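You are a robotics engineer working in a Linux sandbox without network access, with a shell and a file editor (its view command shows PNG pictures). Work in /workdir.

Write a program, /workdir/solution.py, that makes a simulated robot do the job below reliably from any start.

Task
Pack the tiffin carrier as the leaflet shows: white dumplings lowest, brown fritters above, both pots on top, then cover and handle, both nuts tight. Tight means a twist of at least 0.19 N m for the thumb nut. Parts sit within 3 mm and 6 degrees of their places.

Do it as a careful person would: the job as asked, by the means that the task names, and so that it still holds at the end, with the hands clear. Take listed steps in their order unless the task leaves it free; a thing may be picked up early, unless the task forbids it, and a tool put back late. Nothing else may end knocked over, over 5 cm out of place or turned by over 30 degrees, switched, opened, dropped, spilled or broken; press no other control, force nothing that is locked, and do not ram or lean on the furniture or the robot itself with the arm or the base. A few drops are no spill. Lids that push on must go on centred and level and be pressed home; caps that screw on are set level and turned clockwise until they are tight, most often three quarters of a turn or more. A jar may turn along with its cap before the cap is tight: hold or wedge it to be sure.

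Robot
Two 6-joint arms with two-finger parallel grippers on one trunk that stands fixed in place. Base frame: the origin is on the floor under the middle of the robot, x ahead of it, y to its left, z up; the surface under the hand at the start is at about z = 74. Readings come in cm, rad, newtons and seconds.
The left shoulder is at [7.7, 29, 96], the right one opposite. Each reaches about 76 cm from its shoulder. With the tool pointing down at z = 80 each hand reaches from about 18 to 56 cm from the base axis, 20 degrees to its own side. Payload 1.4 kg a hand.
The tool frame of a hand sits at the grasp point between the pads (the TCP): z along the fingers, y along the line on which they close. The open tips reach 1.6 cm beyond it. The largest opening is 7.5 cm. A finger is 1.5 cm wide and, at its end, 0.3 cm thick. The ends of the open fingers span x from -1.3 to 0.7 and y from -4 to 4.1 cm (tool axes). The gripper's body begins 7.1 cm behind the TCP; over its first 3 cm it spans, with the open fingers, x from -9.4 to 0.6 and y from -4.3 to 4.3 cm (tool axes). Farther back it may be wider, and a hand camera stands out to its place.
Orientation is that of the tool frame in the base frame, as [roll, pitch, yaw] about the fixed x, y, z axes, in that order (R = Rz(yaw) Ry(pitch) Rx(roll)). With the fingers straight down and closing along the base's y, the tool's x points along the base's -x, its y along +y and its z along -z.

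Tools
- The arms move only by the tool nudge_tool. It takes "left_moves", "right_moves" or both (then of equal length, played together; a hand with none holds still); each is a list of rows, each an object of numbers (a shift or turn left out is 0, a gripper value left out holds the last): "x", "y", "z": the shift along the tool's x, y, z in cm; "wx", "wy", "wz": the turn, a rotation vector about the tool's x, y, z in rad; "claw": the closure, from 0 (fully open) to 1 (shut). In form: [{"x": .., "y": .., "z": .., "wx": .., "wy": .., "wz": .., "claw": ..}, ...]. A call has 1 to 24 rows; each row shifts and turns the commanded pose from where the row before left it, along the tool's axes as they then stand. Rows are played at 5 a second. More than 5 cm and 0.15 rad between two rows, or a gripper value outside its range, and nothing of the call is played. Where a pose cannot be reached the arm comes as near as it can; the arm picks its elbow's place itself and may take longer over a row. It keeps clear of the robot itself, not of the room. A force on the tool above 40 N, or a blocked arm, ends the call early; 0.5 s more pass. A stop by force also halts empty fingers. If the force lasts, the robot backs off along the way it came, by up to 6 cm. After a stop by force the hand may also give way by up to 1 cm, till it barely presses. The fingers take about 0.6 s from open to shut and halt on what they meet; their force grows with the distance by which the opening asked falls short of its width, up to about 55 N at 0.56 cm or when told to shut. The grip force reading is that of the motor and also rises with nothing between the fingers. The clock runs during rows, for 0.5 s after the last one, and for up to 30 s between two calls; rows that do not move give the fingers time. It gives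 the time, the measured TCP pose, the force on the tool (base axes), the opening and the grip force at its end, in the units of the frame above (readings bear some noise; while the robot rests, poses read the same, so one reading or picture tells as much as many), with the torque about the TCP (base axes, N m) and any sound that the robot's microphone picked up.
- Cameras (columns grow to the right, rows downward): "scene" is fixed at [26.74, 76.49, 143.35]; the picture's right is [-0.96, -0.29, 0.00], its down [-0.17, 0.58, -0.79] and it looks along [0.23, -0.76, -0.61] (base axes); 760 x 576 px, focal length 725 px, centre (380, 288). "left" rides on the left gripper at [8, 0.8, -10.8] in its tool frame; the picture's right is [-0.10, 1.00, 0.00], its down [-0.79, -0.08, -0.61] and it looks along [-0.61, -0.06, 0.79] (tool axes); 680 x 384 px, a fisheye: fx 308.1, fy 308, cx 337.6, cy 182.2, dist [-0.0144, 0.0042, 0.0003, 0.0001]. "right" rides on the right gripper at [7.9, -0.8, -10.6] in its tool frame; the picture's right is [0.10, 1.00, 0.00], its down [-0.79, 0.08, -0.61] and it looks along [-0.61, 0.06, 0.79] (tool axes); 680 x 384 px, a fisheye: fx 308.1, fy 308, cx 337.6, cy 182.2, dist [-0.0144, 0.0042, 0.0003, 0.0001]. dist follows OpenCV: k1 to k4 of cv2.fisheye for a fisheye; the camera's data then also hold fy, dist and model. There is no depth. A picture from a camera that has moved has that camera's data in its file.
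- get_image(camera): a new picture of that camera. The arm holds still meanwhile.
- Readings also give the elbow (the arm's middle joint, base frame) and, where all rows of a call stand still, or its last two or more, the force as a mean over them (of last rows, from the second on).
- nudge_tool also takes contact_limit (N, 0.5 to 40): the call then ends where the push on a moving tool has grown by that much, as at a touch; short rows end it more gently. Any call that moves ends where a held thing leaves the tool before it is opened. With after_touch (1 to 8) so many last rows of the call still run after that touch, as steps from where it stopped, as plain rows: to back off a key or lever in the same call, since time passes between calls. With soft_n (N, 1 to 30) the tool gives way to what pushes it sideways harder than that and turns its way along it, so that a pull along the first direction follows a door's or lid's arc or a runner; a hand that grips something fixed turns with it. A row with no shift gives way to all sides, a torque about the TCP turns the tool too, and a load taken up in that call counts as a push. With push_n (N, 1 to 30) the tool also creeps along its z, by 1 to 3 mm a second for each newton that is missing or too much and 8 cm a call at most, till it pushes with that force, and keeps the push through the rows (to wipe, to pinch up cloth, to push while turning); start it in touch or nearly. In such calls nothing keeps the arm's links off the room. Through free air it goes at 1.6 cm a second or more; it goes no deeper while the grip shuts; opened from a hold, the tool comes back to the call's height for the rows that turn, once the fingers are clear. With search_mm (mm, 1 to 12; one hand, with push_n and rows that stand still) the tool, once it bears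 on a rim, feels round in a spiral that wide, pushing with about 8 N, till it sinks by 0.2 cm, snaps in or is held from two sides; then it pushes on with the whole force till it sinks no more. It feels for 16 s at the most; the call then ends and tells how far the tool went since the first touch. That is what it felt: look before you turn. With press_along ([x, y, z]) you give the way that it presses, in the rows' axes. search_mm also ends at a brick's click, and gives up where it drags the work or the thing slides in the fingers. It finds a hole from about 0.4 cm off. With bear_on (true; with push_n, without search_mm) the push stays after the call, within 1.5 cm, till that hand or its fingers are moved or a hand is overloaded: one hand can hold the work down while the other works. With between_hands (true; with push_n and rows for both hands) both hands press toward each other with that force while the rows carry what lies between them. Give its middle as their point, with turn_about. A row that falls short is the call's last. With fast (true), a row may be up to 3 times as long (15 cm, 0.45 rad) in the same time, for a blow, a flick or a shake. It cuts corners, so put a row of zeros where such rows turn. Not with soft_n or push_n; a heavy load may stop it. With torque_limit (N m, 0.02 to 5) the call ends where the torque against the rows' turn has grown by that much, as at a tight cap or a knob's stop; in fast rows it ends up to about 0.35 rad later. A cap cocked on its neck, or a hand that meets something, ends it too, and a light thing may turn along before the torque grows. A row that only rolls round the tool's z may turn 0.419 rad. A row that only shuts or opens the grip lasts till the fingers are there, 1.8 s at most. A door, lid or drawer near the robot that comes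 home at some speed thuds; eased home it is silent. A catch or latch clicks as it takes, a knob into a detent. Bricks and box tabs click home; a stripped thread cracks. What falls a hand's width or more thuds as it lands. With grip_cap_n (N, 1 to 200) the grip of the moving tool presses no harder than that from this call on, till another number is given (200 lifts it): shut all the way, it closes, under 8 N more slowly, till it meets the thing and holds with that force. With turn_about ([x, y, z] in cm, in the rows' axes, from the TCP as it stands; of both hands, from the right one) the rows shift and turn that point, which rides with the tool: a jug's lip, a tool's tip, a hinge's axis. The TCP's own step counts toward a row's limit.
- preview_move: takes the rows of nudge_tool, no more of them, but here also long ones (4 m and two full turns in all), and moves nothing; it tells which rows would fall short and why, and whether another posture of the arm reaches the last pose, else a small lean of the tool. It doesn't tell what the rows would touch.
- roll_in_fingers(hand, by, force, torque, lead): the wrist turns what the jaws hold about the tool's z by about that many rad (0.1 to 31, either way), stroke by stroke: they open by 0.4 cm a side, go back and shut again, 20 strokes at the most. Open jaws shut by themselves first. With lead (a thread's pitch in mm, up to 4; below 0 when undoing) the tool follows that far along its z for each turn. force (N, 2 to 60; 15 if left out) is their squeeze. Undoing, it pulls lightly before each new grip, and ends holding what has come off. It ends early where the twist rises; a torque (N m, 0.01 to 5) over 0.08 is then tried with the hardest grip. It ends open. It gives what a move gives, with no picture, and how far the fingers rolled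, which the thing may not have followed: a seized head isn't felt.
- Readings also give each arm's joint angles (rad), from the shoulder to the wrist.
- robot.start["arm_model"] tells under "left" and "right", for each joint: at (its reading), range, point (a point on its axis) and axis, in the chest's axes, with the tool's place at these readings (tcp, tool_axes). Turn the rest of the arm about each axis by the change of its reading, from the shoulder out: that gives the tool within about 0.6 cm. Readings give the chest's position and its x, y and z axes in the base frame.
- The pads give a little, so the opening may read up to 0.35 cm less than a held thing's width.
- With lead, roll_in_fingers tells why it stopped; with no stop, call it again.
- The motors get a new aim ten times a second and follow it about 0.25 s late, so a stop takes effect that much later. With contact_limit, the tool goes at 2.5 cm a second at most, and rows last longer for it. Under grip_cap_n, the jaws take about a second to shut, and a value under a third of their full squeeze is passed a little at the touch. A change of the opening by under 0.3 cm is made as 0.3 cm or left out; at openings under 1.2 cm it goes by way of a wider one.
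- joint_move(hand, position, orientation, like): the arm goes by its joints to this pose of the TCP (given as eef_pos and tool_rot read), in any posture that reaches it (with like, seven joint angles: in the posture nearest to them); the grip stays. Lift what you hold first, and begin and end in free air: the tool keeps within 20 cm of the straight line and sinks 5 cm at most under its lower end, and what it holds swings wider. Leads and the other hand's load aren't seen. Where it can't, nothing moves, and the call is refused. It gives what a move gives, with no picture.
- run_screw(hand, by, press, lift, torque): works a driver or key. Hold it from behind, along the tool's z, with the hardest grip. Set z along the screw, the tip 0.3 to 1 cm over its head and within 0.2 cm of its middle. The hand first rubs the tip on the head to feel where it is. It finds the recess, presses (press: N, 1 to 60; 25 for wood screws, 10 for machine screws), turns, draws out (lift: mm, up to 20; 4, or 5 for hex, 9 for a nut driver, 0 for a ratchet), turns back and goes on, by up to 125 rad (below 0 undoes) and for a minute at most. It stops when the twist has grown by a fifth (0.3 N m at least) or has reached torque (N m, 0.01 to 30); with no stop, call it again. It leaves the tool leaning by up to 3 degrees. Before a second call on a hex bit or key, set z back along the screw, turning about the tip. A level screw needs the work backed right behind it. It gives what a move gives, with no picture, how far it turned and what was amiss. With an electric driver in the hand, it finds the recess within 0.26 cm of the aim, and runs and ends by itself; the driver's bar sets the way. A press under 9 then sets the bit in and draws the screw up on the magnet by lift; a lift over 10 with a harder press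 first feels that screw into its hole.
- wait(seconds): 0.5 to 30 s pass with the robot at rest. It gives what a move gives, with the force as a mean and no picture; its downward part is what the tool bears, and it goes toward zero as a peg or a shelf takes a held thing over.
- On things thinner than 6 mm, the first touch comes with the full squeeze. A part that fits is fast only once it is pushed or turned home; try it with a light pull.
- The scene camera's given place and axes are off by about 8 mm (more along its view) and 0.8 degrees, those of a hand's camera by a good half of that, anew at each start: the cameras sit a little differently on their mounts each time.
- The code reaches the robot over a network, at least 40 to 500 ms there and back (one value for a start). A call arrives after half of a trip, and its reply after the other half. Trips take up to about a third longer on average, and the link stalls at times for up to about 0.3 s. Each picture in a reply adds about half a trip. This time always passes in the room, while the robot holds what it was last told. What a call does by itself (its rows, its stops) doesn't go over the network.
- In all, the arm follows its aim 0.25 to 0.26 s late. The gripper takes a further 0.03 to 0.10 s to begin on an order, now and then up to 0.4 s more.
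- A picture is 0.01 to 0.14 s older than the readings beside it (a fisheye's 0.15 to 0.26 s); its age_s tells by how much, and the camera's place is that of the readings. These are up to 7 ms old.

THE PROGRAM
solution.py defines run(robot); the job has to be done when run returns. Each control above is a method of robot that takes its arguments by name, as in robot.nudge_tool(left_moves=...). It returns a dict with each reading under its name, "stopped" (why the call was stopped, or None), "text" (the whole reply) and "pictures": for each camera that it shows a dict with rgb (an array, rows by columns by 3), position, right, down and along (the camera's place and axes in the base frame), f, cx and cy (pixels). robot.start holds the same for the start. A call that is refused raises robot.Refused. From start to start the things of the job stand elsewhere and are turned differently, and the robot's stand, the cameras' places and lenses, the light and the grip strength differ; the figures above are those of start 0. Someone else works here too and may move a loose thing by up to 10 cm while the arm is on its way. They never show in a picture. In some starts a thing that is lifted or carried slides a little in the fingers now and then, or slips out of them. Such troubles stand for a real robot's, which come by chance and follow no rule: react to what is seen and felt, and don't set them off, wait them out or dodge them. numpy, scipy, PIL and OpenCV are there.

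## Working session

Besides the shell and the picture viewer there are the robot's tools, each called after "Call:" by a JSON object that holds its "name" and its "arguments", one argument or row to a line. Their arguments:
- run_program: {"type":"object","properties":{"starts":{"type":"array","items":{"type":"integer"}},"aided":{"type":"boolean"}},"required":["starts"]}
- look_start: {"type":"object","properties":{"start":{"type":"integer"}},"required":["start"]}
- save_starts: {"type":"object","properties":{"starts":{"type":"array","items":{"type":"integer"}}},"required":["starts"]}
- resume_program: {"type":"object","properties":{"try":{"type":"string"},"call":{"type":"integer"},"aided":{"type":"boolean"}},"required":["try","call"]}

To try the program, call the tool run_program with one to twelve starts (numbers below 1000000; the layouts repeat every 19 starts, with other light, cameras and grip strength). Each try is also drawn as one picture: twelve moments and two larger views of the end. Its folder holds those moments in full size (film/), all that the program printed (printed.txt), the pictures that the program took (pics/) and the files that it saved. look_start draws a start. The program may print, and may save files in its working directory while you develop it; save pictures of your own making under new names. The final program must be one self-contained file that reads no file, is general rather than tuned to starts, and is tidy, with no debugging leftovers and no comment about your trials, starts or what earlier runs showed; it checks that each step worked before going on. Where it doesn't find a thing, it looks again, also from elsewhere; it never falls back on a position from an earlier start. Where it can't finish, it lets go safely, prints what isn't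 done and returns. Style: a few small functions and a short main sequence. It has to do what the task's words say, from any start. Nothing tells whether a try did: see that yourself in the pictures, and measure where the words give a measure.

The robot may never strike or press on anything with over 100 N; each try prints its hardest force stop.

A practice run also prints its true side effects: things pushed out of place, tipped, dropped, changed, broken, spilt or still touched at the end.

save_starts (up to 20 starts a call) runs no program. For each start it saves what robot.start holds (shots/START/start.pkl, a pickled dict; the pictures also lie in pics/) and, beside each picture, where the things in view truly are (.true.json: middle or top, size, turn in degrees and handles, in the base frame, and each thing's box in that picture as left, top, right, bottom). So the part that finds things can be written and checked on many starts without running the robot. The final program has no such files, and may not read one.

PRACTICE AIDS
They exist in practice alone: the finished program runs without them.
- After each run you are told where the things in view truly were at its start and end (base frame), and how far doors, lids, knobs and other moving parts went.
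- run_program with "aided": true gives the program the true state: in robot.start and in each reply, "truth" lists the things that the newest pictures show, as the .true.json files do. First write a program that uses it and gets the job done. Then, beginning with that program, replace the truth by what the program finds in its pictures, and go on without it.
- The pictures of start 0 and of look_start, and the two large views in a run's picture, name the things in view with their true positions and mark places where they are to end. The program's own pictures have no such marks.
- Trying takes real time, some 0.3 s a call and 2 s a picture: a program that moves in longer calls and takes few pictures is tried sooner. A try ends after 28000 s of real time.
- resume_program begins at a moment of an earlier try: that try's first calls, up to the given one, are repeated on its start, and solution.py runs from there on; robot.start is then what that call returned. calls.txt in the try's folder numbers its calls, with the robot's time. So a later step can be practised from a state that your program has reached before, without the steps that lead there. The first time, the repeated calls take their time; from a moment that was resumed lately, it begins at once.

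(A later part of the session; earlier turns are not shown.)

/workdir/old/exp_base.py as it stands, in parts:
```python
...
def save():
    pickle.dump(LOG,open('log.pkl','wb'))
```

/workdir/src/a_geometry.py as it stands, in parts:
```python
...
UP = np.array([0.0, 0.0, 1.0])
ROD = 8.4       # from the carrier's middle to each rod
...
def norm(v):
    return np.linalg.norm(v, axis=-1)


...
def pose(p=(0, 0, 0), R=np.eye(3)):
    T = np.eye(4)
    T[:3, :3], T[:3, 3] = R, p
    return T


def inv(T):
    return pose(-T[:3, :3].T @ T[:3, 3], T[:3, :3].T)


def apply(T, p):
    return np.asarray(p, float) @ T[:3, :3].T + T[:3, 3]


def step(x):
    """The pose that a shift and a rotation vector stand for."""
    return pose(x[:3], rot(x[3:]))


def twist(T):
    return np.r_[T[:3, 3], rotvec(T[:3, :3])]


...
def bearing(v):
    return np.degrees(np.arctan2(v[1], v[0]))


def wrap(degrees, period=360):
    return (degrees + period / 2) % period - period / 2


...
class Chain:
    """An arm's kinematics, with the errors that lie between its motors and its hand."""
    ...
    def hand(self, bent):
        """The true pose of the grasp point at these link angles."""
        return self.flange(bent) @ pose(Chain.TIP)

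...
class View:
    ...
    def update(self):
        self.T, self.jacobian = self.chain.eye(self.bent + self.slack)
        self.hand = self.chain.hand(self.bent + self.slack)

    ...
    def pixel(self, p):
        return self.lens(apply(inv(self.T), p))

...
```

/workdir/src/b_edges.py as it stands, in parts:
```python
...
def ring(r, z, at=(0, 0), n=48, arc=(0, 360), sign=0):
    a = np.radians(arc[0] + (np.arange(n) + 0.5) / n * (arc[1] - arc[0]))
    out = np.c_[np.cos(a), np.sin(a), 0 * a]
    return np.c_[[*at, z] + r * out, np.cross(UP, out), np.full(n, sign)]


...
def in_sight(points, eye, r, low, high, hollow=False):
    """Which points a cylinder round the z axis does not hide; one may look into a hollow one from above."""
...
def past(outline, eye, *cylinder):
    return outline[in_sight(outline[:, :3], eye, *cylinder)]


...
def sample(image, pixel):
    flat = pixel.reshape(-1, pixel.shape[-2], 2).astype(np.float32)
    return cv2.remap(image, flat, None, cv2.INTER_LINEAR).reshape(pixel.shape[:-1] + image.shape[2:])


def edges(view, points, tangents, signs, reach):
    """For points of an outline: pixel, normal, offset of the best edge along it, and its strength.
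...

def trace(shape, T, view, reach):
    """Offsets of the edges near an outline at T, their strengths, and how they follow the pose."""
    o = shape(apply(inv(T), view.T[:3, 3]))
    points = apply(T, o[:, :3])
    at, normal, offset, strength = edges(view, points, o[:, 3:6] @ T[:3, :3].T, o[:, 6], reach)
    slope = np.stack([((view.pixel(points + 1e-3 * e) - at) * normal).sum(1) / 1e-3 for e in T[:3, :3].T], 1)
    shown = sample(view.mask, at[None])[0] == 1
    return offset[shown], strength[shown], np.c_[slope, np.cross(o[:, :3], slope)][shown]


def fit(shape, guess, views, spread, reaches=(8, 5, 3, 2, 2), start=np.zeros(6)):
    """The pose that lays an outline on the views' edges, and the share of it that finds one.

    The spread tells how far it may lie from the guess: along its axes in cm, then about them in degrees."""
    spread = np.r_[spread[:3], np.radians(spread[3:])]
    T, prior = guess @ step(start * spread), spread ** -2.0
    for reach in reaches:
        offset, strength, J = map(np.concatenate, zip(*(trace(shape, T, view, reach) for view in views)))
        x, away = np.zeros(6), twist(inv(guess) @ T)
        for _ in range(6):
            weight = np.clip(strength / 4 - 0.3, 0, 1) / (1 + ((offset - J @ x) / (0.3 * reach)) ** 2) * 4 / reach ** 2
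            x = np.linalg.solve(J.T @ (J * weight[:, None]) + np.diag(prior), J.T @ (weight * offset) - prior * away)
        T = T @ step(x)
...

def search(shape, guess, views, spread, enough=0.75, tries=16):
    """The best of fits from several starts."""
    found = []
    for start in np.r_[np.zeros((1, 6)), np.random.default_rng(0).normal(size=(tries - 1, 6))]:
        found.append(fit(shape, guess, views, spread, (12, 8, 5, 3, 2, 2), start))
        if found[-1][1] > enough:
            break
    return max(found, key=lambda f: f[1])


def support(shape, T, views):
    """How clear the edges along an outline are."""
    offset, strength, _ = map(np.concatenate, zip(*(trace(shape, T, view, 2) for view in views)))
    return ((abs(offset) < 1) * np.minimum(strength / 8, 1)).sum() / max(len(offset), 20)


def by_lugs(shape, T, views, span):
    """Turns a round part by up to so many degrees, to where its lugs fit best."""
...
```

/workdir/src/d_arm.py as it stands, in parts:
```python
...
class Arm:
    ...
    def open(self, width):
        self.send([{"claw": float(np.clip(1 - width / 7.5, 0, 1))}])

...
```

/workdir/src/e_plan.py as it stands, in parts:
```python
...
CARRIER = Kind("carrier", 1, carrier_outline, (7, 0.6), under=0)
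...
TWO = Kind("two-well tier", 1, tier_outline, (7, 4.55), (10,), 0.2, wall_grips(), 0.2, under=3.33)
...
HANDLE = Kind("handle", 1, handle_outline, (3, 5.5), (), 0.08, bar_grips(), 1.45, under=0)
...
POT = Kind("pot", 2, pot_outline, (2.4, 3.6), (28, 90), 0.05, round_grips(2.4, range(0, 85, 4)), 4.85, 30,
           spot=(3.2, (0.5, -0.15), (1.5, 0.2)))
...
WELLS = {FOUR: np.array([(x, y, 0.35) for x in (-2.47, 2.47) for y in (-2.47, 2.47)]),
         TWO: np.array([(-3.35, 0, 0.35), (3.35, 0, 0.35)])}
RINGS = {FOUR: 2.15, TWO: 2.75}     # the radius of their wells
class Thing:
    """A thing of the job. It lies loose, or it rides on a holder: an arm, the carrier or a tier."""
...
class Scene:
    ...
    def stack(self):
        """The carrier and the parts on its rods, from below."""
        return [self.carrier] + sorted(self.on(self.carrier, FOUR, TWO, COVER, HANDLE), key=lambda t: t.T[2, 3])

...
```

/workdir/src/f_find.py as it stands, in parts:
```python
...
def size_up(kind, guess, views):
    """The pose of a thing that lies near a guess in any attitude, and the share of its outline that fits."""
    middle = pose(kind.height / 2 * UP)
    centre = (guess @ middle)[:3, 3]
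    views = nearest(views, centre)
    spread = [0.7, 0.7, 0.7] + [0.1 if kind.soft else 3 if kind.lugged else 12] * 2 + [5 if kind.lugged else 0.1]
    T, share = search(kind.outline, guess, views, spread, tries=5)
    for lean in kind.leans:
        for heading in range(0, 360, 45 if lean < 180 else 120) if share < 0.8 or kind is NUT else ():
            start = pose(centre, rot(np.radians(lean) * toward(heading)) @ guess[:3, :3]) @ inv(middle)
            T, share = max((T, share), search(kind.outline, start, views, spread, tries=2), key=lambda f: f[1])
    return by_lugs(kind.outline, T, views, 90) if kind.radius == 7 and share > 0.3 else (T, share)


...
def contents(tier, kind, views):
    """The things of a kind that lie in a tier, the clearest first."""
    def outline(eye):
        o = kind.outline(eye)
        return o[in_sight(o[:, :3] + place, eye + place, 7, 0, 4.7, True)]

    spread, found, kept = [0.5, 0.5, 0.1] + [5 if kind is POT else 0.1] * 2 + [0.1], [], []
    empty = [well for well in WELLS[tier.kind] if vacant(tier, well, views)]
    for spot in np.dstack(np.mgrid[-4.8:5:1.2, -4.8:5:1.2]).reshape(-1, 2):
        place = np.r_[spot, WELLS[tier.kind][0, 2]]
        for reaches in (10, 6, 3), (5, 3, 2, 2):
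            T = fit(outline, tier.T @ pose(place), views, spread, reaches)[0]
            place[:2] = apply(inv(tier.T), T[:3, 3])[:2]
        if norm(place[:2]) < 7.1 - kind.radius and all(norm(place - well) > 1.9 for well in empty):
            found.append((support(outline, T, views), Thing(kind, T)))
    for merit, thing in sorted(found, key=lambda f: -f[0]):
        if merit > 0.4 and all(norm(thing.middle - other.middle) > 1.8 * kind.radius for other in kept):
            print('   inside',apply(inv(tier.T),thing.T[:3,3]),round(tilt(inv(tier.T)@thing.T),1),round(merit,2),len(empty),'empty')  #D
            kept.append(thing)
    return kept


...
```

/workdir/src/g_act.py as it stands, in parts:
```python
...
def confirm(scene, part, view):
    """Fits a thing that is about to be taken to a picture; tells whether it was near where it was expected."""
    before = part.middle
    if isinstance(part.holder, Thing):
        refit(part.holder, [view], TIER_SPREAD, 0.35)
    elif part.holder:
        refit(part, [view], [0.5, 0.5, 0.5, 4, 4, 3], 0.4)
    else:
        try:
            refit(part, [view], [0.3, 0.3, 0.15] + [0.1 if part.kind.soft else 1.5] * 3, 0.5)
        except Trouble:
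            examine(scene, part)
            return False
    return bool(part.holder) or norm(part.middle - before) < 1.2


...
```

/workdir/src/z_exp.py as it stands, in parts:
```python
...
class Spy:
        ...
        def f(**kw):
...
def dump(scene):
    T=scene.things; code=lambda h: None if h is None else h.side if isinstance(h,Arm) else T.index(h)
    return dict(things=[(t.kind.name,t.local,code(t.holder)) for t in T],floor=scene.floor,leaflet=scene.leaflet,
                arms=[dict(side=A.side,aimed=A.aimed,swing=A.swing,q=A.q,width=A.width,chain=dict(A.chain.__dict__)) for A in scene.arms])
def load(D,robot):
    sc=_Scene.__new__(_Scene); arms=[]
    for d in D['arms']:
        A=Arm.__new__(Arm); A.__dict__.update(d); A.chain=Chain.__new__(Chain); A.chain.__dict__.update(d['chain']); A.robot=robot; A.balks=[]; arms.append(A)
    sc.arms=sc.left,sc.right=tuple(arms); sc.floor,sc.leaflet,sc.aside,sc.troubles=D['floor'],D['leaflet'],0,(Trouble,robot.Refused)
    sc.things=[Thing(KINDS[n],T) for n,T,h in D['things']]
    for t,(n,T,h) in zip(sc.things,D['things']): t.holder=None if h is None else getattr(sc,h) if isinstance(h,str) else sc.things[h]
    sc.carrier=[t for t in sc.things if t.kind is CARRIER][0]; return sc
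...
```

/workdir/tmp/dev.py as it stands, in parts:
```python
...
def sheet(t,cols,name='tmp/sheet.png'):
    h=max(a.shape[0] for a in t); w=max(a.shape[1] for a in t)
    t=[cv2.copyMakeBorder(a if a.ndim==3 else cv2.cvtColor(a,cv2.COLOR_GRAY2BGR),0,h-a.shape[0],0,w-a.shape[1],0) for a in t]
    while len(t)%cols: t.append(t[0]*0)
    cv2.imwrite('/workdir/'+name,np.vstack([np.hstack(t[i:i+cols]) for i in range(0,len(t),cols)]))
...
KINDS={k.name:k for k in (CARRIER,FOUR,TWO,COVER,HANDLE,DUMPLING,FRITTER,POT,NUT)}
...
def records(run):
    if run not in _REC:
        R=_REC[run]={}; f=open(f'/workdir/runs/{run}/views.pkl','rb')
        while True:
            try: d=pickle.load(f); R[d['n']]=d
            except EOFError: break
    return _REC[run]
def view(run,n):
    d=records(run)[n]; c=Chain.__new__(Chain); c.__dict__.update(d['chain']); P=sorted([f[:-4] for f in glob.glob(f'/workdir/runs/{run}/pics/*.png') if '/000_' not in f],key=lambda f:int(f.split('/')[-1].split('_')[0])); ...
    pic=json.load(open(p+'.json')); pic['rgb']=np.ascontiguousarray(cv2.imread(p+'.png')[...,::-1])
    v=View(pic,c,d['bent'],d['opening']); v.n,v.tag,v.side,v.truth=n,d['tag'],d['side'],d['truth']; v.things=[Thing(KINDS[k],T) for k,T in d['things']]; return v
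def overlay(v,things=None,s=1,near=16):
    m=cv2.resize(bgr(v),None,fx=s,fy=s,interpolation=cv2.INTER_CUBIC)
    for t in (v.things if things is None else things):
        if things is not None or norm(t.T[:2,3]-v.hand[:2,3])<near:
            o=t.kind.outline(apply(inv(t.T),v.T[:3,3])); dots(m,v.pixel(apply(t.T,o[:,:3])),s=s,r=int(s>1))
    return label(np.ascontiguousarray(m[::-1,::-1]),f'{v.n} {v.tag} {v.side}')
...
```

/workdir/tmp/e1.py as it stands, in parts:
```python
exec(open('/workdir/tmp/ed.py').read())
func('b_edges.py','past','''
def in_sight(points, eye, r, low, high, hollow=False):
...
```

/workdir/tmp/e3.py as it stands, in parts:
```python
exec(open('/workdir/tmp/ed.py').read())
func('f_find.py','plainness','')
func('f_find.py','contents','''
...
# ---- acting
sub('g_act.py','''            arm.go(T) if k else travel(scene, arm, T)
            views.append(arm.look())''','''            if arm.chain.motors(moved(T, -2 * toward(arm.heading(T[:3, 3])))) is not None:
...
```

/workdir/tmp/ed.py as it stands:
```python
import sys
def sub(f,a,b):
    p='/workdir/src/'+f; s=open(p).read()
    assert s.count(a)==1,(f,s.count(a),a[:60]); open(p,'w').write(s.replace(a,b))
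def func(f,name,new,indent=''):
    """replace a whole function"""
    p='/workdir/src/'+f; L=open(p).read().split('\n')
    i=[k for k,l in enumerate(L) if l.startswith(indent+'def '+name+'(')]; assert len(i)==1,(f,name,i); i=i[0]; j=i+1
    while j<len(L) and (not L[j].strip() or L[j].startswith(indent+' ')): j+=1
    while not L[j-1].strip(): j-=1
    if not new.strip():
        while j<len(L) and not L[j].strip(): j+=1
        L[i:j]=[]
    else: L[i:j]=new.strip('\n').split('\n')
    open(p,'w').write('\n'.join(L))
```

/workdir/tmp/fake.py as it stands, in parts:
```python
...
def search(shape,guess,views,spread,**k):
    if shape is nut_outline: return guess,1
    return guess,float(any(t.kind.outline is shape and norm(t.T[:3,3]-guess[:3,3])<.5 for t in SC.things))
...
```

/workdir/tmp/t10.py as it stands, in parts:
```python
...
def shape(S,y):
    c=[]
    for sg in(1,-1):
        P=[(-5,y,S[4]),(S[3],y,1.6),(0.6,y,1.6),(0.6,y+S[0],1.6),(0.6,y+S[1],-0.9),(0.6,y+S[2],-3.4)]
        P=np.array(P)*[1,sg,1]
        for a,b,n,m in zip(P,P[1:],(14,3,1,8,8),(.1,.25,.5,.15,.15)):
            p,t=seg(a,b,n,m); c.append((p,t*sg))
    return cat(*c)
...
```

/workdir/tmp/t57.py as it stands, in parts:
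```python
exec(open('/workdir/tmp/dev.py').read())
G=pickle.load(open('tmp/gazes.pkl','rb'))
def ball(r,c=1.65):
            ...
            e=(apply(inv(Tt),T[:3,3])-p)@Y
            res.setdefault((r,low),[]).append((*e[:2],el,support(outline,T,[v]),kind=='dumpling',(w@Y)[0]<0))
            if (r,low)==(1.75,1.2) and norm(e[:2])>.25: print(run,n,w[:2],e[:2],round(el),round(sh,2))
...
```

```bash
cd /workdir; cat > tmp/t60.py <<'E'
exec(open('/workdir/tmp/dev.py').read())
t=[]
for run,n,nxt in (('044_start13',855,866),('044_start13',866,866),('044_start13',879,879),('044_start13',890,890)):
    v=view(run,n)
    part=[x for x in v.things if x.kind is TWO][0]
    T,share=search(tier_outline,part.T,[v],[.3,.3,.3,4,4,5],tries=6)
    T2,s2=by_lugs(tier_outline,T,[v],16)
    print(n,twist(inv(part.T)@T)*[1,1,1,57,57,57],share,twist(inv(part.T)@T2)*[1,1,1,57,57,57],s2, bearing(T2[:3,0]))
    t.append(overlay(v,[Thing(TWO,T2)]))
sheet(t,2)
E
python3 tmp/t60.py
```

```text
855 [-0.23  0.15 -0.29 -0.58  0.69  3.7 ] 0.4846153846153846 [-0.21  0.12 -0.28 -0.73  0.53 -6.41] 0.626984126984127 -95.51870335612266
866 [ 0.01 -0.    0.01 -0.07 -0.12 -0.06] 0.6031746031746031 [ 0.01 -0.    0.01 -0.06 -0.1   0.02] 0.5873015873015873 -89.15209828961206
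879 [-0.07 -0.17  0.02  0.15 -0.45 -0.15] 0.5873015873015873 [-0.07 -0.18  0.02  0.14 -0.44 -0.17] 0.5793650793650794 -88.77636904188859
890 [ 0.22  0.03 -0.08  0.91  0.96  4.09] 0.888 [ 0.22  0.03 -0.08  0.91  0.96  4.09] 0.896 -84.9957041977296
```

View /workdir/tmp/sheet.png

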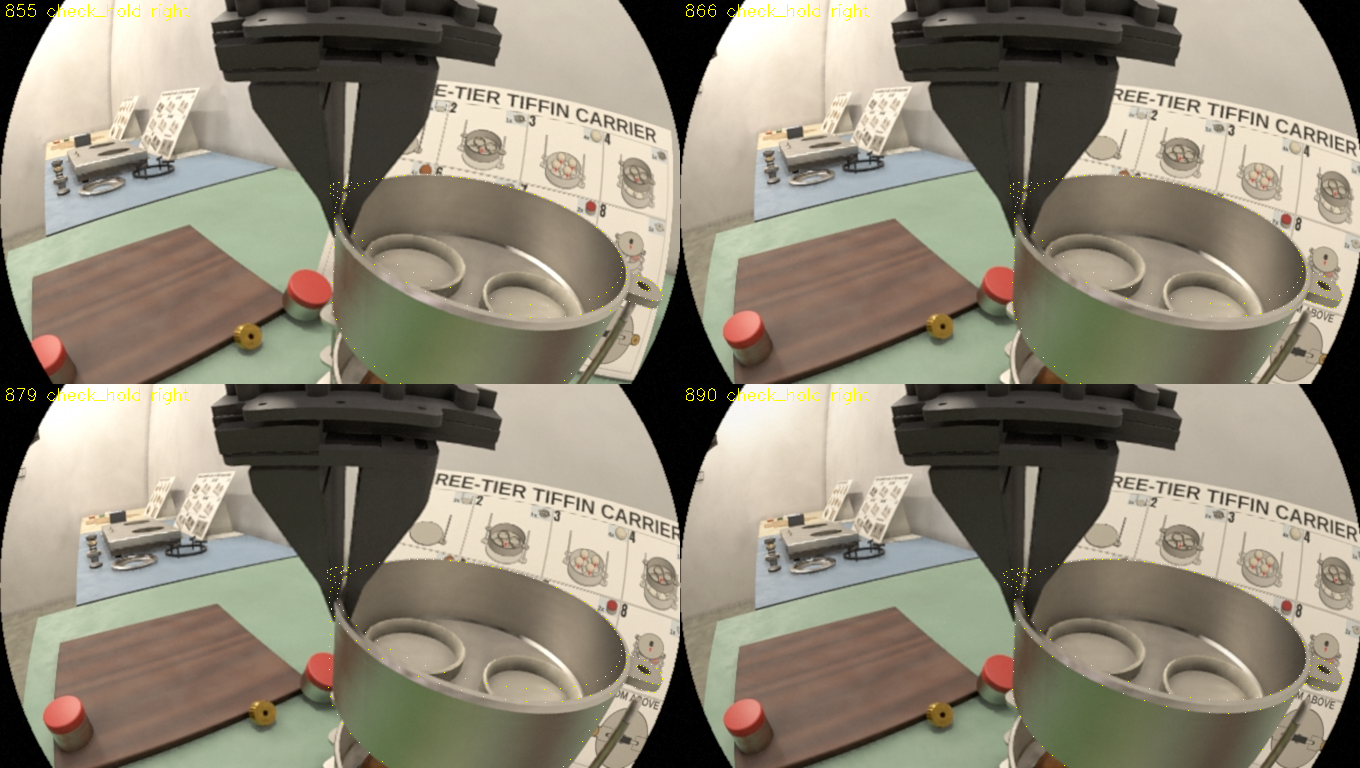

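```bash
cd /workdir; cat > tmp/t61.py <<'E'
exec(open('/workdir/tmp/dev.py').read())
# collect in-hand views of lugged parts, with a thorough reference fit
H=[]
for s in (0,1,4,5,6,7,9,10,11,13,15,17):
    run=f'044_start{s}'
    for n,d in records(run).items():
        if d['tag']!='check_hold': continue
        v=view(run,n); c=[t for t in v.things if t.kind.lugged and t.kind is not CARRIER and norm(t.cloud-v.hand[:3,3]).min()<2.5 and abs(v.opening-t.kind.width)<.4]
        if not c: continue
        t=min(c,key=lambda t:norm(t.cloud-v.hand[:3,3]).min())
        if t.kind is HANDLE: continue
        F=[fit(t.kind.outline,t.T,[v],[.3,.3,.3,4,4,5],r,x*np.array([1,1,1,.3,.3,.6])) for x in np.random.default_rng(1).normal(size=(10,6)) for r in ((8,5,3,2,2),)]+[fit(t.kind.outline,t.T,[v],[.3,.3,.3,4,4,5])]
        T,sh=max(F,key=lambda f:f[1]); T,sh=max([(T,sh),by_lugs(t.kind.outline,T,[v],8)],key=lambda f:f[1])
        H.append((run,n,t.kind.name,t.T,T,sh))
pickle.dump(H,open('tmp/holds.pkl','wb')); print(len(H),np.percentile([h[-1] for h in H],[0,5,10,25,50,75]))
for h in H:
    if h[-1]<.7: print(h[0],h[1],h[2],round(h[-1],2),twist(inv(h[3])@h[4])*[1,1,1,57,57,57])
E
time python3 tmp/t61.py
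```

```text
100 [0.67 0.82 0.85 0.87 0.91 0.93]
044_start5 124 four-well tier 0.67 [ 0.13  0.05  0.27 -0.97 -0.27 -0.53]
real	0m19.435s
user	0m19.222s
sys	0m0.427s
```

```bash
cd /workdir; cat > tmp/t62.py <<'E'
exec(open('/workdir/tmp/dev.py').read())
H=pickle.load(open('tmp/holds.pkl','rb'))
def search2(shape, guess, views, spread, enough=0.8, tries=16, sig=0.5, reach=(5,3,2,2)):
    dice = np.random.default_rng(0)
    best = fit(shape, guess, views, spread, (12, 8, 5, 3, 2, 2))
    for k in range(1, tries):
        if best[1] > enough:
            break
        start = dice.normal(size=6)
        best = max(best, fit(shape, best[0], views, spread, reach, sig*start) if k % 2 else
                   fit(shape, guess, views, spread, (12, 8, 5, 3, 2, 2), start), key=lambda f: f[1])
    return best
def hold(S,shape,G,v,tries,again):
    spread=[.3,.3,.3,4,4,5]
    T,sh=S(shape,G,[v],spread,tries=tries)
    T,sh=by_lugs(shape,T,[v],16)
    if again and sh<.8:
        T,sh=max((T,sh),S(shape,T,[v],[.15,.15,.15,1,1,3],tries=tries),key=lambda f:f[1])
    return T,sh
rng=np.random.default_rng(0)
M={'old':lambda s,G,v:hold(search,s,G,v,6,0),'new12':lambda s,G,v:hold(search2,s,G,v,12,0),'new12a':lambda s,G,v:hold(search2,s,G,v,12,1),
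   'new24.25':lambda s,G,v:hold(lambda *a,**k:search2(*a,sig=.25,**k),s,G,v,24,1)}
R={k:[] for k in M}; C={k:0 for k in M}
for run,n,kn,G0,T,sh in H:
    v=view(run,n); K=KINDS[kn]
    for rep in range(2):
        x=rng.normal(size=6)*[.05,.05,.4,.02,.06,.01]; x[0]=rng.normal()*.3
        G=v.hand@step(x)@inv(v.hand)@T
        for k,m in M.items():
            t0=time.process_time(); T2,s2=m(K.outline,G,v); C[k]+=time.process_time()-t0
            E=np.array([(ROD,0,K.under),(-ROD,0,K.under)]); R[k].append((norm((apply(T2,E)-apply(T,E))[:,:2]).max(),s2))
for k,a in R.items():
    a=np.array(a); print(k,'>.1',(a[:,0]>.1).mean(),'>.2',(a[:,0]>.2).mean(),'bad&high',((a[:,0]>.2)&(a[:,1]>.8)).mean(),'cpu',C[k]/len(a))
E
time python3 tmp/t62.py
```

```text
old >.1 0.305 >.2 0.285 bad&high 0.0 cpu 0.13099858918000037
new12 >.1 0.22 >.2 0.2 bad&high 0.01 cpu 0.14485144402999947
new12a >.1 0.16 >.2 0.14 bad&high 0.015 cpu 0.16202777419499959
new24.25 >.1 0.105 >.2 0.085 bad&high 0.005 cpu 0.1877765260500003
real	2m8.693s
user	2m7.786s
sys	0m0.219s
```

```bash
cd /workdir; cat > tmp/t63.py <<'E'
exec(open('/workdir/tmp/dev.py').read())
H=pickle.load(open('tmp/holds.pkl','rb'))
last=None
for run,n,kn,G0,T,sh in H:
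    d=records(run)[n]; c=Chain.__new__(Chain); c.__dict__.update(d['chain']); L=inv(c.hand(d['bent']))@T; hand=inv(L)
    p=apply(hand,[0,0,.8]); y=hand[:3,1]
    s=np.sign(y@(p*[1,1,0]))
    row=(run[9:],n,d['side'][0],kn[:4],'axis.y',round(np.degrees(L[1,2])*s,1),'r',round(norm(p[:2]),2),'skew',round(wrap(bearing(y)-bearing(p),180),1),'z',round(p[2],2),'lean',round(np.degrees(np.arccos(-hand[2,2]))),d['opening'])
    if last!=(run,kn,d['side'],round(p[2]*4)): print(*row)
    last=(run,kn,d['side'],round(p[2]*4))
E
python3 tmp/t63.py
```

```text
0 135 r four axis.y 0.3 r 6.77 skew 0.8 z 3.81 lean 44 0.38
0 237 r four axis.y -0.9 r 6.77 skew 1.9 z 3.43 lean 45 0.29
1 127 l four axis.y 0.1 r 6.76 skew -0.2 z 3.45 lean 24 0.2
1 150 r four axis.y 0.6 r 6.81 skew -0.4 z 3.58 lean 40 0.2
4 130 l four axis.y 0.7 r 6.76 skew -0.9 z 3.6 lean 44 0.38
4 226 r four axis.y 0.9 r 6.8 skew -0.6 z 3.42 lean 32 0.35
4 685 l four axis.y 1.3 r 6.74 skew -1.1 z 3.68 lean 45 0.24
4 797 r four axis.y -0.1 r 6.78 skew -0.0 z 3.3 lean 24 0.18
4 952 r four axis.y 0.4 r 6.77 skew 0.7 z 3.38 lean 24 0.19
4 958 r four axis.y 0.3 r 6.78 skew 0.7 z 3.37 lean 24 0.19
4 1204 r two- axis.y 1.9 r 6.79 skew -0.5 z 3.35 lean 36 0.32
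4 1330 r cove axis.y -0.1 r 0.16 skew 84.3 z 2.35 lean 28 2.06
5 124 l four axis.y -0.8 r 6.83 skew 0.5 z 3.08 lean 25 0.31
5 131 l four axis.y 0.1 r 6.79 skew 0.8 z 3.41 lean 21 0.27
5 156 r four axis.y -0.5 r 6.71 skew -2.5 z 3.67 lean 41 0.2
6 129 l four axis.y 1.3 r 6.79 skew -2.5 z 3.35 lean 24 0.32
6 155 r four axis.y -0.0 r 6.75 skew 1.6 z 3.43 lean 44 0.36
7 130 r four axis.y -0.3 r 6.77 skew 1.3 z 3.56 lean 44 0.32
7 473 l four axis.y 2.1 r 6.77 skew -0.9 z 3.38 lean 44 0.36
7 487 l four axis.y 2.6 r 6.77 skew -0.8 z 3.37 lean 44 0.36
7 736 r two- axis.y 2.1 r 6.78 skew -1.7 z 3.36 lean 32 0.27
7 867 r cove axis.y -0.2 r 0.22 skew -88.9 z 2.4 lean 28 2.05
9 135 r four axis.y 2.4 r 6.75 skew 1.5 z 3.47 lean 45 0.3
10 128 l four axis.y 1.7 r 6.78 skew -1.5 z 3.68 lean 24 0.33
10 135 l four axis.y 0.8 r 6.77 skew -1.3 z 3.47 lean 24 0.33
10 154 r four axis.y -0.2 r 6.77 skew 1.3 z 3.61 lean 36 0.33
11 133 l four axis.y 0.7 r 6.75 skew 0.2 z 3.52 lean 23 0.22
11 168 r four axis.y 2.6 r 6.72 skew 1.7 z 3.42 lean 45 0.31
11 254 r four axis.y 0.7 r 6.71 skew 1.7 z 3.64 lean 45 0.22
11 270 r four axis.y 0.6 r 6.72 skew 1.6 z 3.62 lean 45 0.22
13 121 l four axis.y 2.2 r 6.72 skew -0.5 z 3.4 lean 40 0.29
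13 843 r two- axis.y 0.5 r 6.78 skew 1.5 z 3.7 lean 32 0.25
13 855 r two- axis.y -0.2 r 6.76 skew 2.0 z 3.95 lean 31 0.18
13 990 r two- axis.y 0.5 r 6.79 skew -0.4 z 3.4 lean 28 0.34
15 133 l four axis.y 0.0 r 6.84 skew -0.2 z 3.7 lean 44 0.32
15 231 l four axis.y 0.2 r 6.82 skew -0.8 z 3.45 lean 44 0.39
17 128 l four axis.y -0.6 r 6.78 skew -1.7 z 3.51 lean 40 0.21
17 232 l four axis.y 0.6 r 6.78 skew -0.0 z 3.68 lean 40 0.36
```

```bash
cd /workdir; cp -r src old/src044; cat > tmp/e.py <<'E'
exec(open('/workdir/tmp/ed.py').read())
func('b_edges.py','trace','''
def trace(shape, T, view, reach):
    """Offsets of the edges near an outline at T, their strengths, and how they follow the pose."""
    o = shape(apply(inv(T), view.T[:3, 3]))
    if not len(o):
        return np.zeros(0), np.zeros(0), np.zeros((0, 6))
    points = apply(T, o[:, :3])
    at, normal, offset, strength = edges(view, points, o[:, 3:6] @ T[:3, :3].T, o[:, 6], reach)
    slope = np.stack([((view.pixel(points + 1e-3 * e) - at) * normal).sum(1) / 1e-3 for e in T[:3, :3].T], 1)
    shown = sample(view.mask, at[None])[0] == 1
    return offset[shown], strength[shown], np.c_[slope, np.cross(o[:, :3], slope)][shown]


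def leeway(shifts, turns):
    """How far a pose may lie from a guess: along its axes in cm, and about them in degrees. Each column is a motion."""
    return np.diag(np.r_[np.ones(3) * shifts, np.ones(3) * np.radians(turns)])


def hinge(point, axis, degrees):
    """The motion of turning about an axis through a point."""
    return np.radians(degrees) * np.r_[np.cross(point, axis), axis]
''')
func('b_edges.py','fit','''
def fit(shape, guess, views, spread, reaches=(8, 5, 3, 2, 2), start=None):
    """The pose near a guess that lays an outline on the views' edges, and the share of it that finds one."""
    T, prior = guess if start is None else start, np.linalg.inv(spread @ spread.T)
    for reach in reaches:
        offset, strength, J = map(np.concatenate, zip(*(trace(shape, T, view, reach) for view in views)))
        x, away = np.zeros(6), twist(inv(guess) @ T)
        for _ in range(6):
            weight = np.clip(strength / 4 - 0.3, 0, 1) / (1 + ((offset - J @ x) / (0.3 * reach)) ** 2) * 4 / reach ** 2
            x = np.linalg.solve(J.T @ (J * weight[:, None]) + prior, J.T @ (weight * offset) - prior @ away)
        T = T @ step(x)
    return T, ((abs(offset - J @ x) < 1) & (strength > 2.5)).sum() / max(len(offset), 20)
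''')
func('b_edges.py','search','''
def search(shape, guess, views, spread, enough=0.75, tries=16):
    """The best of fits from several starts: far round the guess, and close round the best so far."""
    found, dice = fit(shape, guess, views, spread, (12, 8, 5, 3, 2, 2)), np.random.default_rng(0)
    for k in range(1, tries):
        if found[1] > enough:
            break
        away = spread @ dice.normal(size=spread.shape[1])
        start = found[0] @ step(0.4 * away) if k % 3 == 0 else guess @ step(away)
        other = fit(shape, guess, views, spread, (12, 8, 5, 3, 2, 2)[2 * (k % 3 != 1):], start)
        found = max(found, other, key=lambda f: f[1])
    return found
''')
import re,glob
def conv(m):
    v=[x.strip() for x in m.group(1).split(',')]
    f=lambda a: a[0] if len(set(a))==1 else '('+', '.join(a)+')'
    return f'leeway({f(v[:3])}, {f(v[3:])})'
for f in glob.glob('/workdir/src/[b-y]_*.py'):
    if 'c_calib' in f or 'd_arm' in f or 'e_plan' in f: continue
    s=open(f).read(); n=r'(?:[\d.]+|(?:4 \* )?spread)'
    s2=re.sub(r'\[('+n+r'(?:, '+n+r'){5})\]',conv,s); open(f,'w').write(s2)
sub('f_find.py','spread = [0.7, 0.7, 0.7] + [0.1 if kind.soft else 3 if kind.lugged else 12] * 2 + [5 if kind.lugged else 0.1]','spread = leeway(0.7, (3, 3, 5) if kind.lugged else 0.1 if kind.soft else (12, 12, 0.1))')
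sub('f_find.py','[0.5, 0.5, 0.1] + [5 if kind is POT else 0.1] * 2 + [0.1]','leeway((0.5, 0.5, 0.1), (5, 5, 0.1) if kind is POT else 0.1)')
sub('g_act.py','[0.3, 0.3, 0.15] + [0.1 if part.kind.soft else 1.5] * 3','leeway((0.3, 0.3, 0.15), 0.1 if part.kind.soft else 1.5)')
E
python3 tmp/e.py; grep -n "leeway" src/*.py | cut -c1-170
cat > tmp/t62.py <<'E'
exec(open('/workdir/tmp/dev.py').read())
H=pickle.load(open('tmp/holds.pkl','rb'))
def slack(hand,size,base=(.08,1.2)):
    x,y,z=hand[:3,:3].T; pads=apply(hand,[0,0,.8])
    return np.c_[leeway(*base),np.r_[size*x,0,0,0],np.r_[size*z,0,0,0],hinge(pads,y,12*size),hinge(0*UP,UP,12*size)]
def hold(shape,G,v,tries,again,base=(.08,1.2)):
    T,sh=search(shape,G,[v],slack(inv(G)@v.hand,.4,base),.8,tries)
    T,sh=by_lugs(shape,T,[v],16)
    if again and sh<.8:
        T,sh=max((T,sh),search(shape,T,[v],slack(inv(T)@v.hand,.3,base),.8,tries),key=lambda f:f[1])
        T,sh=max((T,sh),by_lugs(shape,T,[v],16),key=lambda f:f[1])
    return T,sh
rng=np.random.default_rng(0)
M={'12':lambda s,G,v:hold(s,G,v,12,0),'24':lambda s,G,v:hold(s,G,v,24,0),'24a':lambda s,G,v:hold(s,G,v,24,1),'24a.05':lambda s,G,v:hold(s,G,v,24,1,(.05,.7))}
R={k:[] for k in M}; C={k:0 for k in M}
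for run,n,kn,G0,T,sh in H:
    v=view(run,n); K=KINDS[kn]
    for rep in range(2):
        x=rng.normal(size=6)*[.05,.05,.4,.02,.06,.01]; x[0]=rng.normal()*.3
        G=v.hand@step(x)@inv(v.hand)@T
        for k,m in M.items():
            t0=time.process_time(); T2,s2=m(K.outline,G,v); C[k]+=time.process_time()-t0
            E=np.array([(ROD,0,K.under),(-ROD,0,K.under)]); R[k].append((norm((apply(T2,E)-apply(T,E))[:,:2]).max(),s2))
for k,a in R.items():
    a=np.array(a); print(k,'>.1',(a[:,0]>.1).mean(),'>.2',(a[:,0]>.2).mean(),'bad&high',((a[:,0]>.2)&(a[:,1]>.8)).mean(),'cpu',C[k]/len(a),np.sort(a[a[:,0]>.2,1]))
E
time python3 tmp/t62.py
```

```text
src/b_edges.py:158:def leeway(shifts, turns):
src/b_edges.py:206:    turns = {a: fit(ends, T @ pose(R=yawed(a)), views, leeway(0.04, (0.2, 0.2, 1)), (5, 3, 2))[0]
src/b_edges.py:209:    return fit(shape, turns[turn], views, leeway(0.1, 1), (3, 2, 2))
src/f_find.py:93:    spread = leeway(0.7, (3, 3, 5) if kind.lugged else 0.1 if kind.soft else (12, 12, 0.1))
src/f_find.py:144:    return support(arc, fit(arc, tier.T, views, leeway((0.08, 0.08, 0.05), 0.01), (3, 2))[0], views) > 0.5
src/f_find.py:153:    spread, found, kept = leeway((0.5, 0.5, 0.1), (5, 5, 0.1) if kind is POT else 0.1), [], []
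src/g_act.py:161:TIER_SPREAD = leeway((0.3, 0.3, 0.2), (0.7, 0.7, 0.5))
src/g_act.py:189:                          leeway((spread, spread, 0.01), (0.05, 0.05, 4 * spread)), 0.85, 6 + int(20 * spread))
src/g_act.py:221:    spread = leeway(0.3, (4, 4, 5)) if kind.lugged else leeway(0.15, (3, 3, 0.1))
src/g_act.py:247:        refit(part, [view], leeway(0.5, (4, 4, 3)), 0.4)
src/g_act.py:250:            refit(part, [view], leeway((0.3, 0.3, 0.15), 0.1 if part.kind.soft else 1.5), 0.5)
src/h_pack.py:79:    fits = [search(kind.outline, moved(place, rise * UP), [view], leeway((0.2, 0.2, 0.3), (2, 2, 0.5)), tries=3) for rise in rises]
src/i_nuts.py:109:    T, share = search(nut_outline, nut.T, [arm.look()], leeway(0.3, (0.5, 0.5, 0.1)))
12 >.1 0.145 >.2 0.12 bad&high 0.0 cpu 0.13484999090000022 [0.23 0.27 0.4  0.4  0.42 0.44 0.49 0.51 0.53 0.54 0.57 0.57 0.58 0.59 0.59 0.59 0.59 0.61 0.61 0.63 0.64 0.65 0.68 0.76]
24 >.1 0.08 >.2 0.045 bad&high 0.0 cpu 0.15233791480500017 [0.23 0.41 0.44 0.46 0.5  0.51 0.57 0.59 0.76]
24a >.1 0.045 >.2 0.015 bad&high 0.0 cpu 0.16811461997499993 [0.26 0.54 0.61]
24a.05 >.1 0.04 >.2 0.02 bad&high 0.005 cpu 0.17402924094999989 [0.23 0.44 0.8  0.81]
real	2m8.738s
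user	2m8.469s
sys	0m0.208s
```

```bash
cd /workdir; cat > tmp/t64.py <<'E'
exec(open('/workdir/tmp/dev.py').read())
G=pickle.load(open('tmp/gazes.pkl','rb')); rows=[]
for run,n,k,kind,Tt,inside in G:
    v=view(run,n); K=KINDS[k]; kd=KINDS[kind]
    for w in WELLS[K]:
        occ=[p for _,p,tl in inside if norm(p[:2]-w[:2])<1.5]
        def outline(e):
            o=kd.outline(e); return o[in_sight(o[:,:3]+w,e+w,7,0,4.7,True)&(o[:,2]>(1.2 if kd.soft else 0))]
        T,sh=search(outline,Tt@pose(w),[v],leeway((.3,.3,.01),.1),tries=1) if 0 else fit(outline,Tt@pose(w),[v],leeway((.3,.3,.01),.1),(6,4,3,2,2))
        b=support(outline,T,[v]); off=norm(apply(inv(Tt),T[:3,3])-w)
        def arc(e,parts):
            a=bearing(w-e); o=np.concatenate([ring(RINGS[K]+dr,z,w[:2],12,(a-40,a+40)) for dr,z in parts]); return past(o,e,6.9,0,4.6,True)
        es=[]
        for parts in ([(-.25,.35)],[(-.25,1.0)],[(0,1.0)],[(-.25,.35),(-.25,1.0),(0,1.0)]):
            f=lambda e:arc(e,parts); T2=fit(f,Tt,[v],leeway((.08,.08,.05),.01),(3,2))[0]; o,s,_=trace(f,T2,v,2)
            es.append(((abs(o)<1)*np.minimum(s/8,1)).mean() if len(o)>3 else -1)
        rows.append((bool(occ),['dumpling','fritter','pot'].index(kind),b,off,*es,int(run[9:]),n,len(trace(outline,T,v,2)[0])))
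R=np.array(rows); np.save('tmp/wells.npy',R)
for kd in range(3):
  for occ in (1,0):
    a=R[(R[:,0]==occ)&(R[:,1]==kd)]
    if len(a):
        print(kd,'occ' if occ else 'empty',len(a))
        for j,nm in zip((2,3,4,5,6,7,10),('ball','off','floor','in','out','all','n')): print('    ',nm,np.percentile(a[:,j],[0,2,10,50,90,98,100]))
E
time python3 tmp/t64.py
```

```text
0 occ 279
     ball [0.39 0.54 0.71 0.84 0.9  0.93 0.99]
     off [0.   0.01 0.04 0.19 0.43 0.5  0.54]
     floor [-1.    0.02  0.06  0.21  0.4   0.52  1.  ]
     in [0.   0.01 0.04 0.13 0.27 0.37 0.44]
     out [0.   0.02 0.04 0.13 0.26 0.34 0.41]
     all [0.03 0.04 0.07 0.17 0.27 0.33 0.43]
     n [20. 21. 23. 25. 27. 28. 30.]
0 empty 269
     ball [0.07 0.09 0.15 0.31 0.43 0.53 0.7 ]
     off [0.01 0.05 0.08 0.25 0.43 0.54 0.66]
     floor [-1.    0.5   0.78  1.    1.    1.    1.  ]
     in [0.   0.05 0.15 0.31 0.46 0.53 0.68]
     out [0.   0.1  0.2  0.56 0.75 0.89 1.  ]
     all [0.28 0.33 0.42 0.56 0.63 0.67 0.72]
     n [20.   20.36 22.   26.   27.2  29.   30.  ]
1 occ 38
     ball [0.87 0.88 0.92 0.96 0.99 1.   1.  ]
     off [0.01 0.01 0.01 0.12 0.31 0.43 0.45]
     floor [0.   0.03 0.05 0.13 0.23 0.28 0.31]
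     in [0.   0.   0.03 0.11 0.17 0.28 0.29]
     out [0.   0.01 0.09 0.16 0.22 0.24 0.25]
     all [0.07 0.08 0.09 0.13 0.16 0.2  0.21]
     n [25. 25. 25. 26. 26. 26. 26.]
1 empty 26
     ball [0.19 0.2  0.24 0.32 0.39 0.45 0.47]
     off [0.08 0.09 0.12 0.23 0.4  0.44 0.46]
     floor [0.98 0.98 0.99 1.   1.   1.   1.  ]
     in [0.11 0.12 0.17 0.33 0.45 0.46 0.46]
     out [0.5  0.5  0.5  0.62 0.75 0.81 0.82]
     all [0.49 0.49 0.53 0.57 0.62 0.63 0.64]
     n [25.  25.  25.5 26.  27.  27.  27. ]
2 occ 14
     ball [0.82 0.83 0.84 0.89 0.94 0.94 0.95]
     off [0.1  0.1  0.11 0.11 0.14 0.15 0.15]
     floor [0.   0.01 0.03 0.13 0.31 0.4  0.42]
     in [0.   0.   0.01 0.04 0.09 0.15 0.17]
     out [0.01 0.01 0.01 0.03 0.08 0.15 0.17]
     all [0.04 0.04 0.05 0.07 0.12 0.14 0.15]
     n [52.   52.26 53.   58.   65.   65.   65.  ]
2 empty 10
     ball [0.15 0.17 0.22 0.25 0.27 0.28 0.28]
     off [0.01 0.01 0.03 0.39 0.46 0.49 0.5 ]
     floor [0.45 0.46 0.49 0.58 1.   1.   1.  ]
     in [0.26 0.26 0.26 0.33 0.55 0.68 0.71]
     out [0.3  0.31 0.31 0.37 0.78 0.89 0.92]
     all [0.28 0.28 0.29 0.37 0.61 0.64 0.64]
     n [56.  56.9 60.5 66.  66.  66.  66. ]
real	0m9.915s
user	0m9.962s
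sys	0m0.252s
```

```bash
cd /workdir; python3 - <<'E'
import numpy as np
np.set_printoptions(precision=2,suppress=True,linewidth=160)
R=np.load('tmp/wells.npy'); o=R[:,0]==1
for nm,m in (('b-all',R[:,2]-R[:,7]),('b-floor/out',R[:,2]-np.where(R[:,4]<0,R[:,6],(R[:,4]+R[:,6])/2)),('b-max',R[:,2]-np.maximum(R[:,4],R[:,7]))):
    print(nm,np.sort(m[o])[:6],np.sort(m[~o])[-6:])
m=R[:,2]-R[:,7]; print(R[o][np.argsort(m[o])[:3]]); print(R[~o][np.argsort(-m[~o])[:4]])
E
```

```text
b-all [0.09 0.23 0.29 0.32 0.32 0.4 ] [0.09 0.12 0.18 0.2  0.23 0.27]
b-floor/out [0.   0.2  0.25 0.26 0.27 0.31] [-0.05 -0.04  0.02  0.04  0.1   0.11]
b-max [-0.13 -0.13  0.02  0.1   0.16  0.19] [-0.15 -0.11 -0.1  -0.04 -0.01  0.09]
[[  1.     0.     0.39   0.28   0.52   0.09   0.25   0.3   17.   311.    24.  ]
 [  1.     0.     0.47   0.24   0.28   0.18   0.11   0.24  17.   640.    24.  ]
 [  1.     0.     0.55   0.18   0.38   0.24   0.22   0.26  17.   531.    25.  ]]
[[   0.      0.      0.7     0.28    0.73    0.44    0.44    0.43   17.   1003.     25.  ]
 [   0.      0.      0.51    0.35    0.7     0.18    0.56    0.28    0.    640.     21.  ]
 [   0.      0.      0.6     0.23    0.52    0.17    0.49    0.4    13.    409.     22.  ]
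 [   0.      0.      0.61    0.26    0.71    0.46    0.45    0.43   17.   1066.     25.  ]]
```

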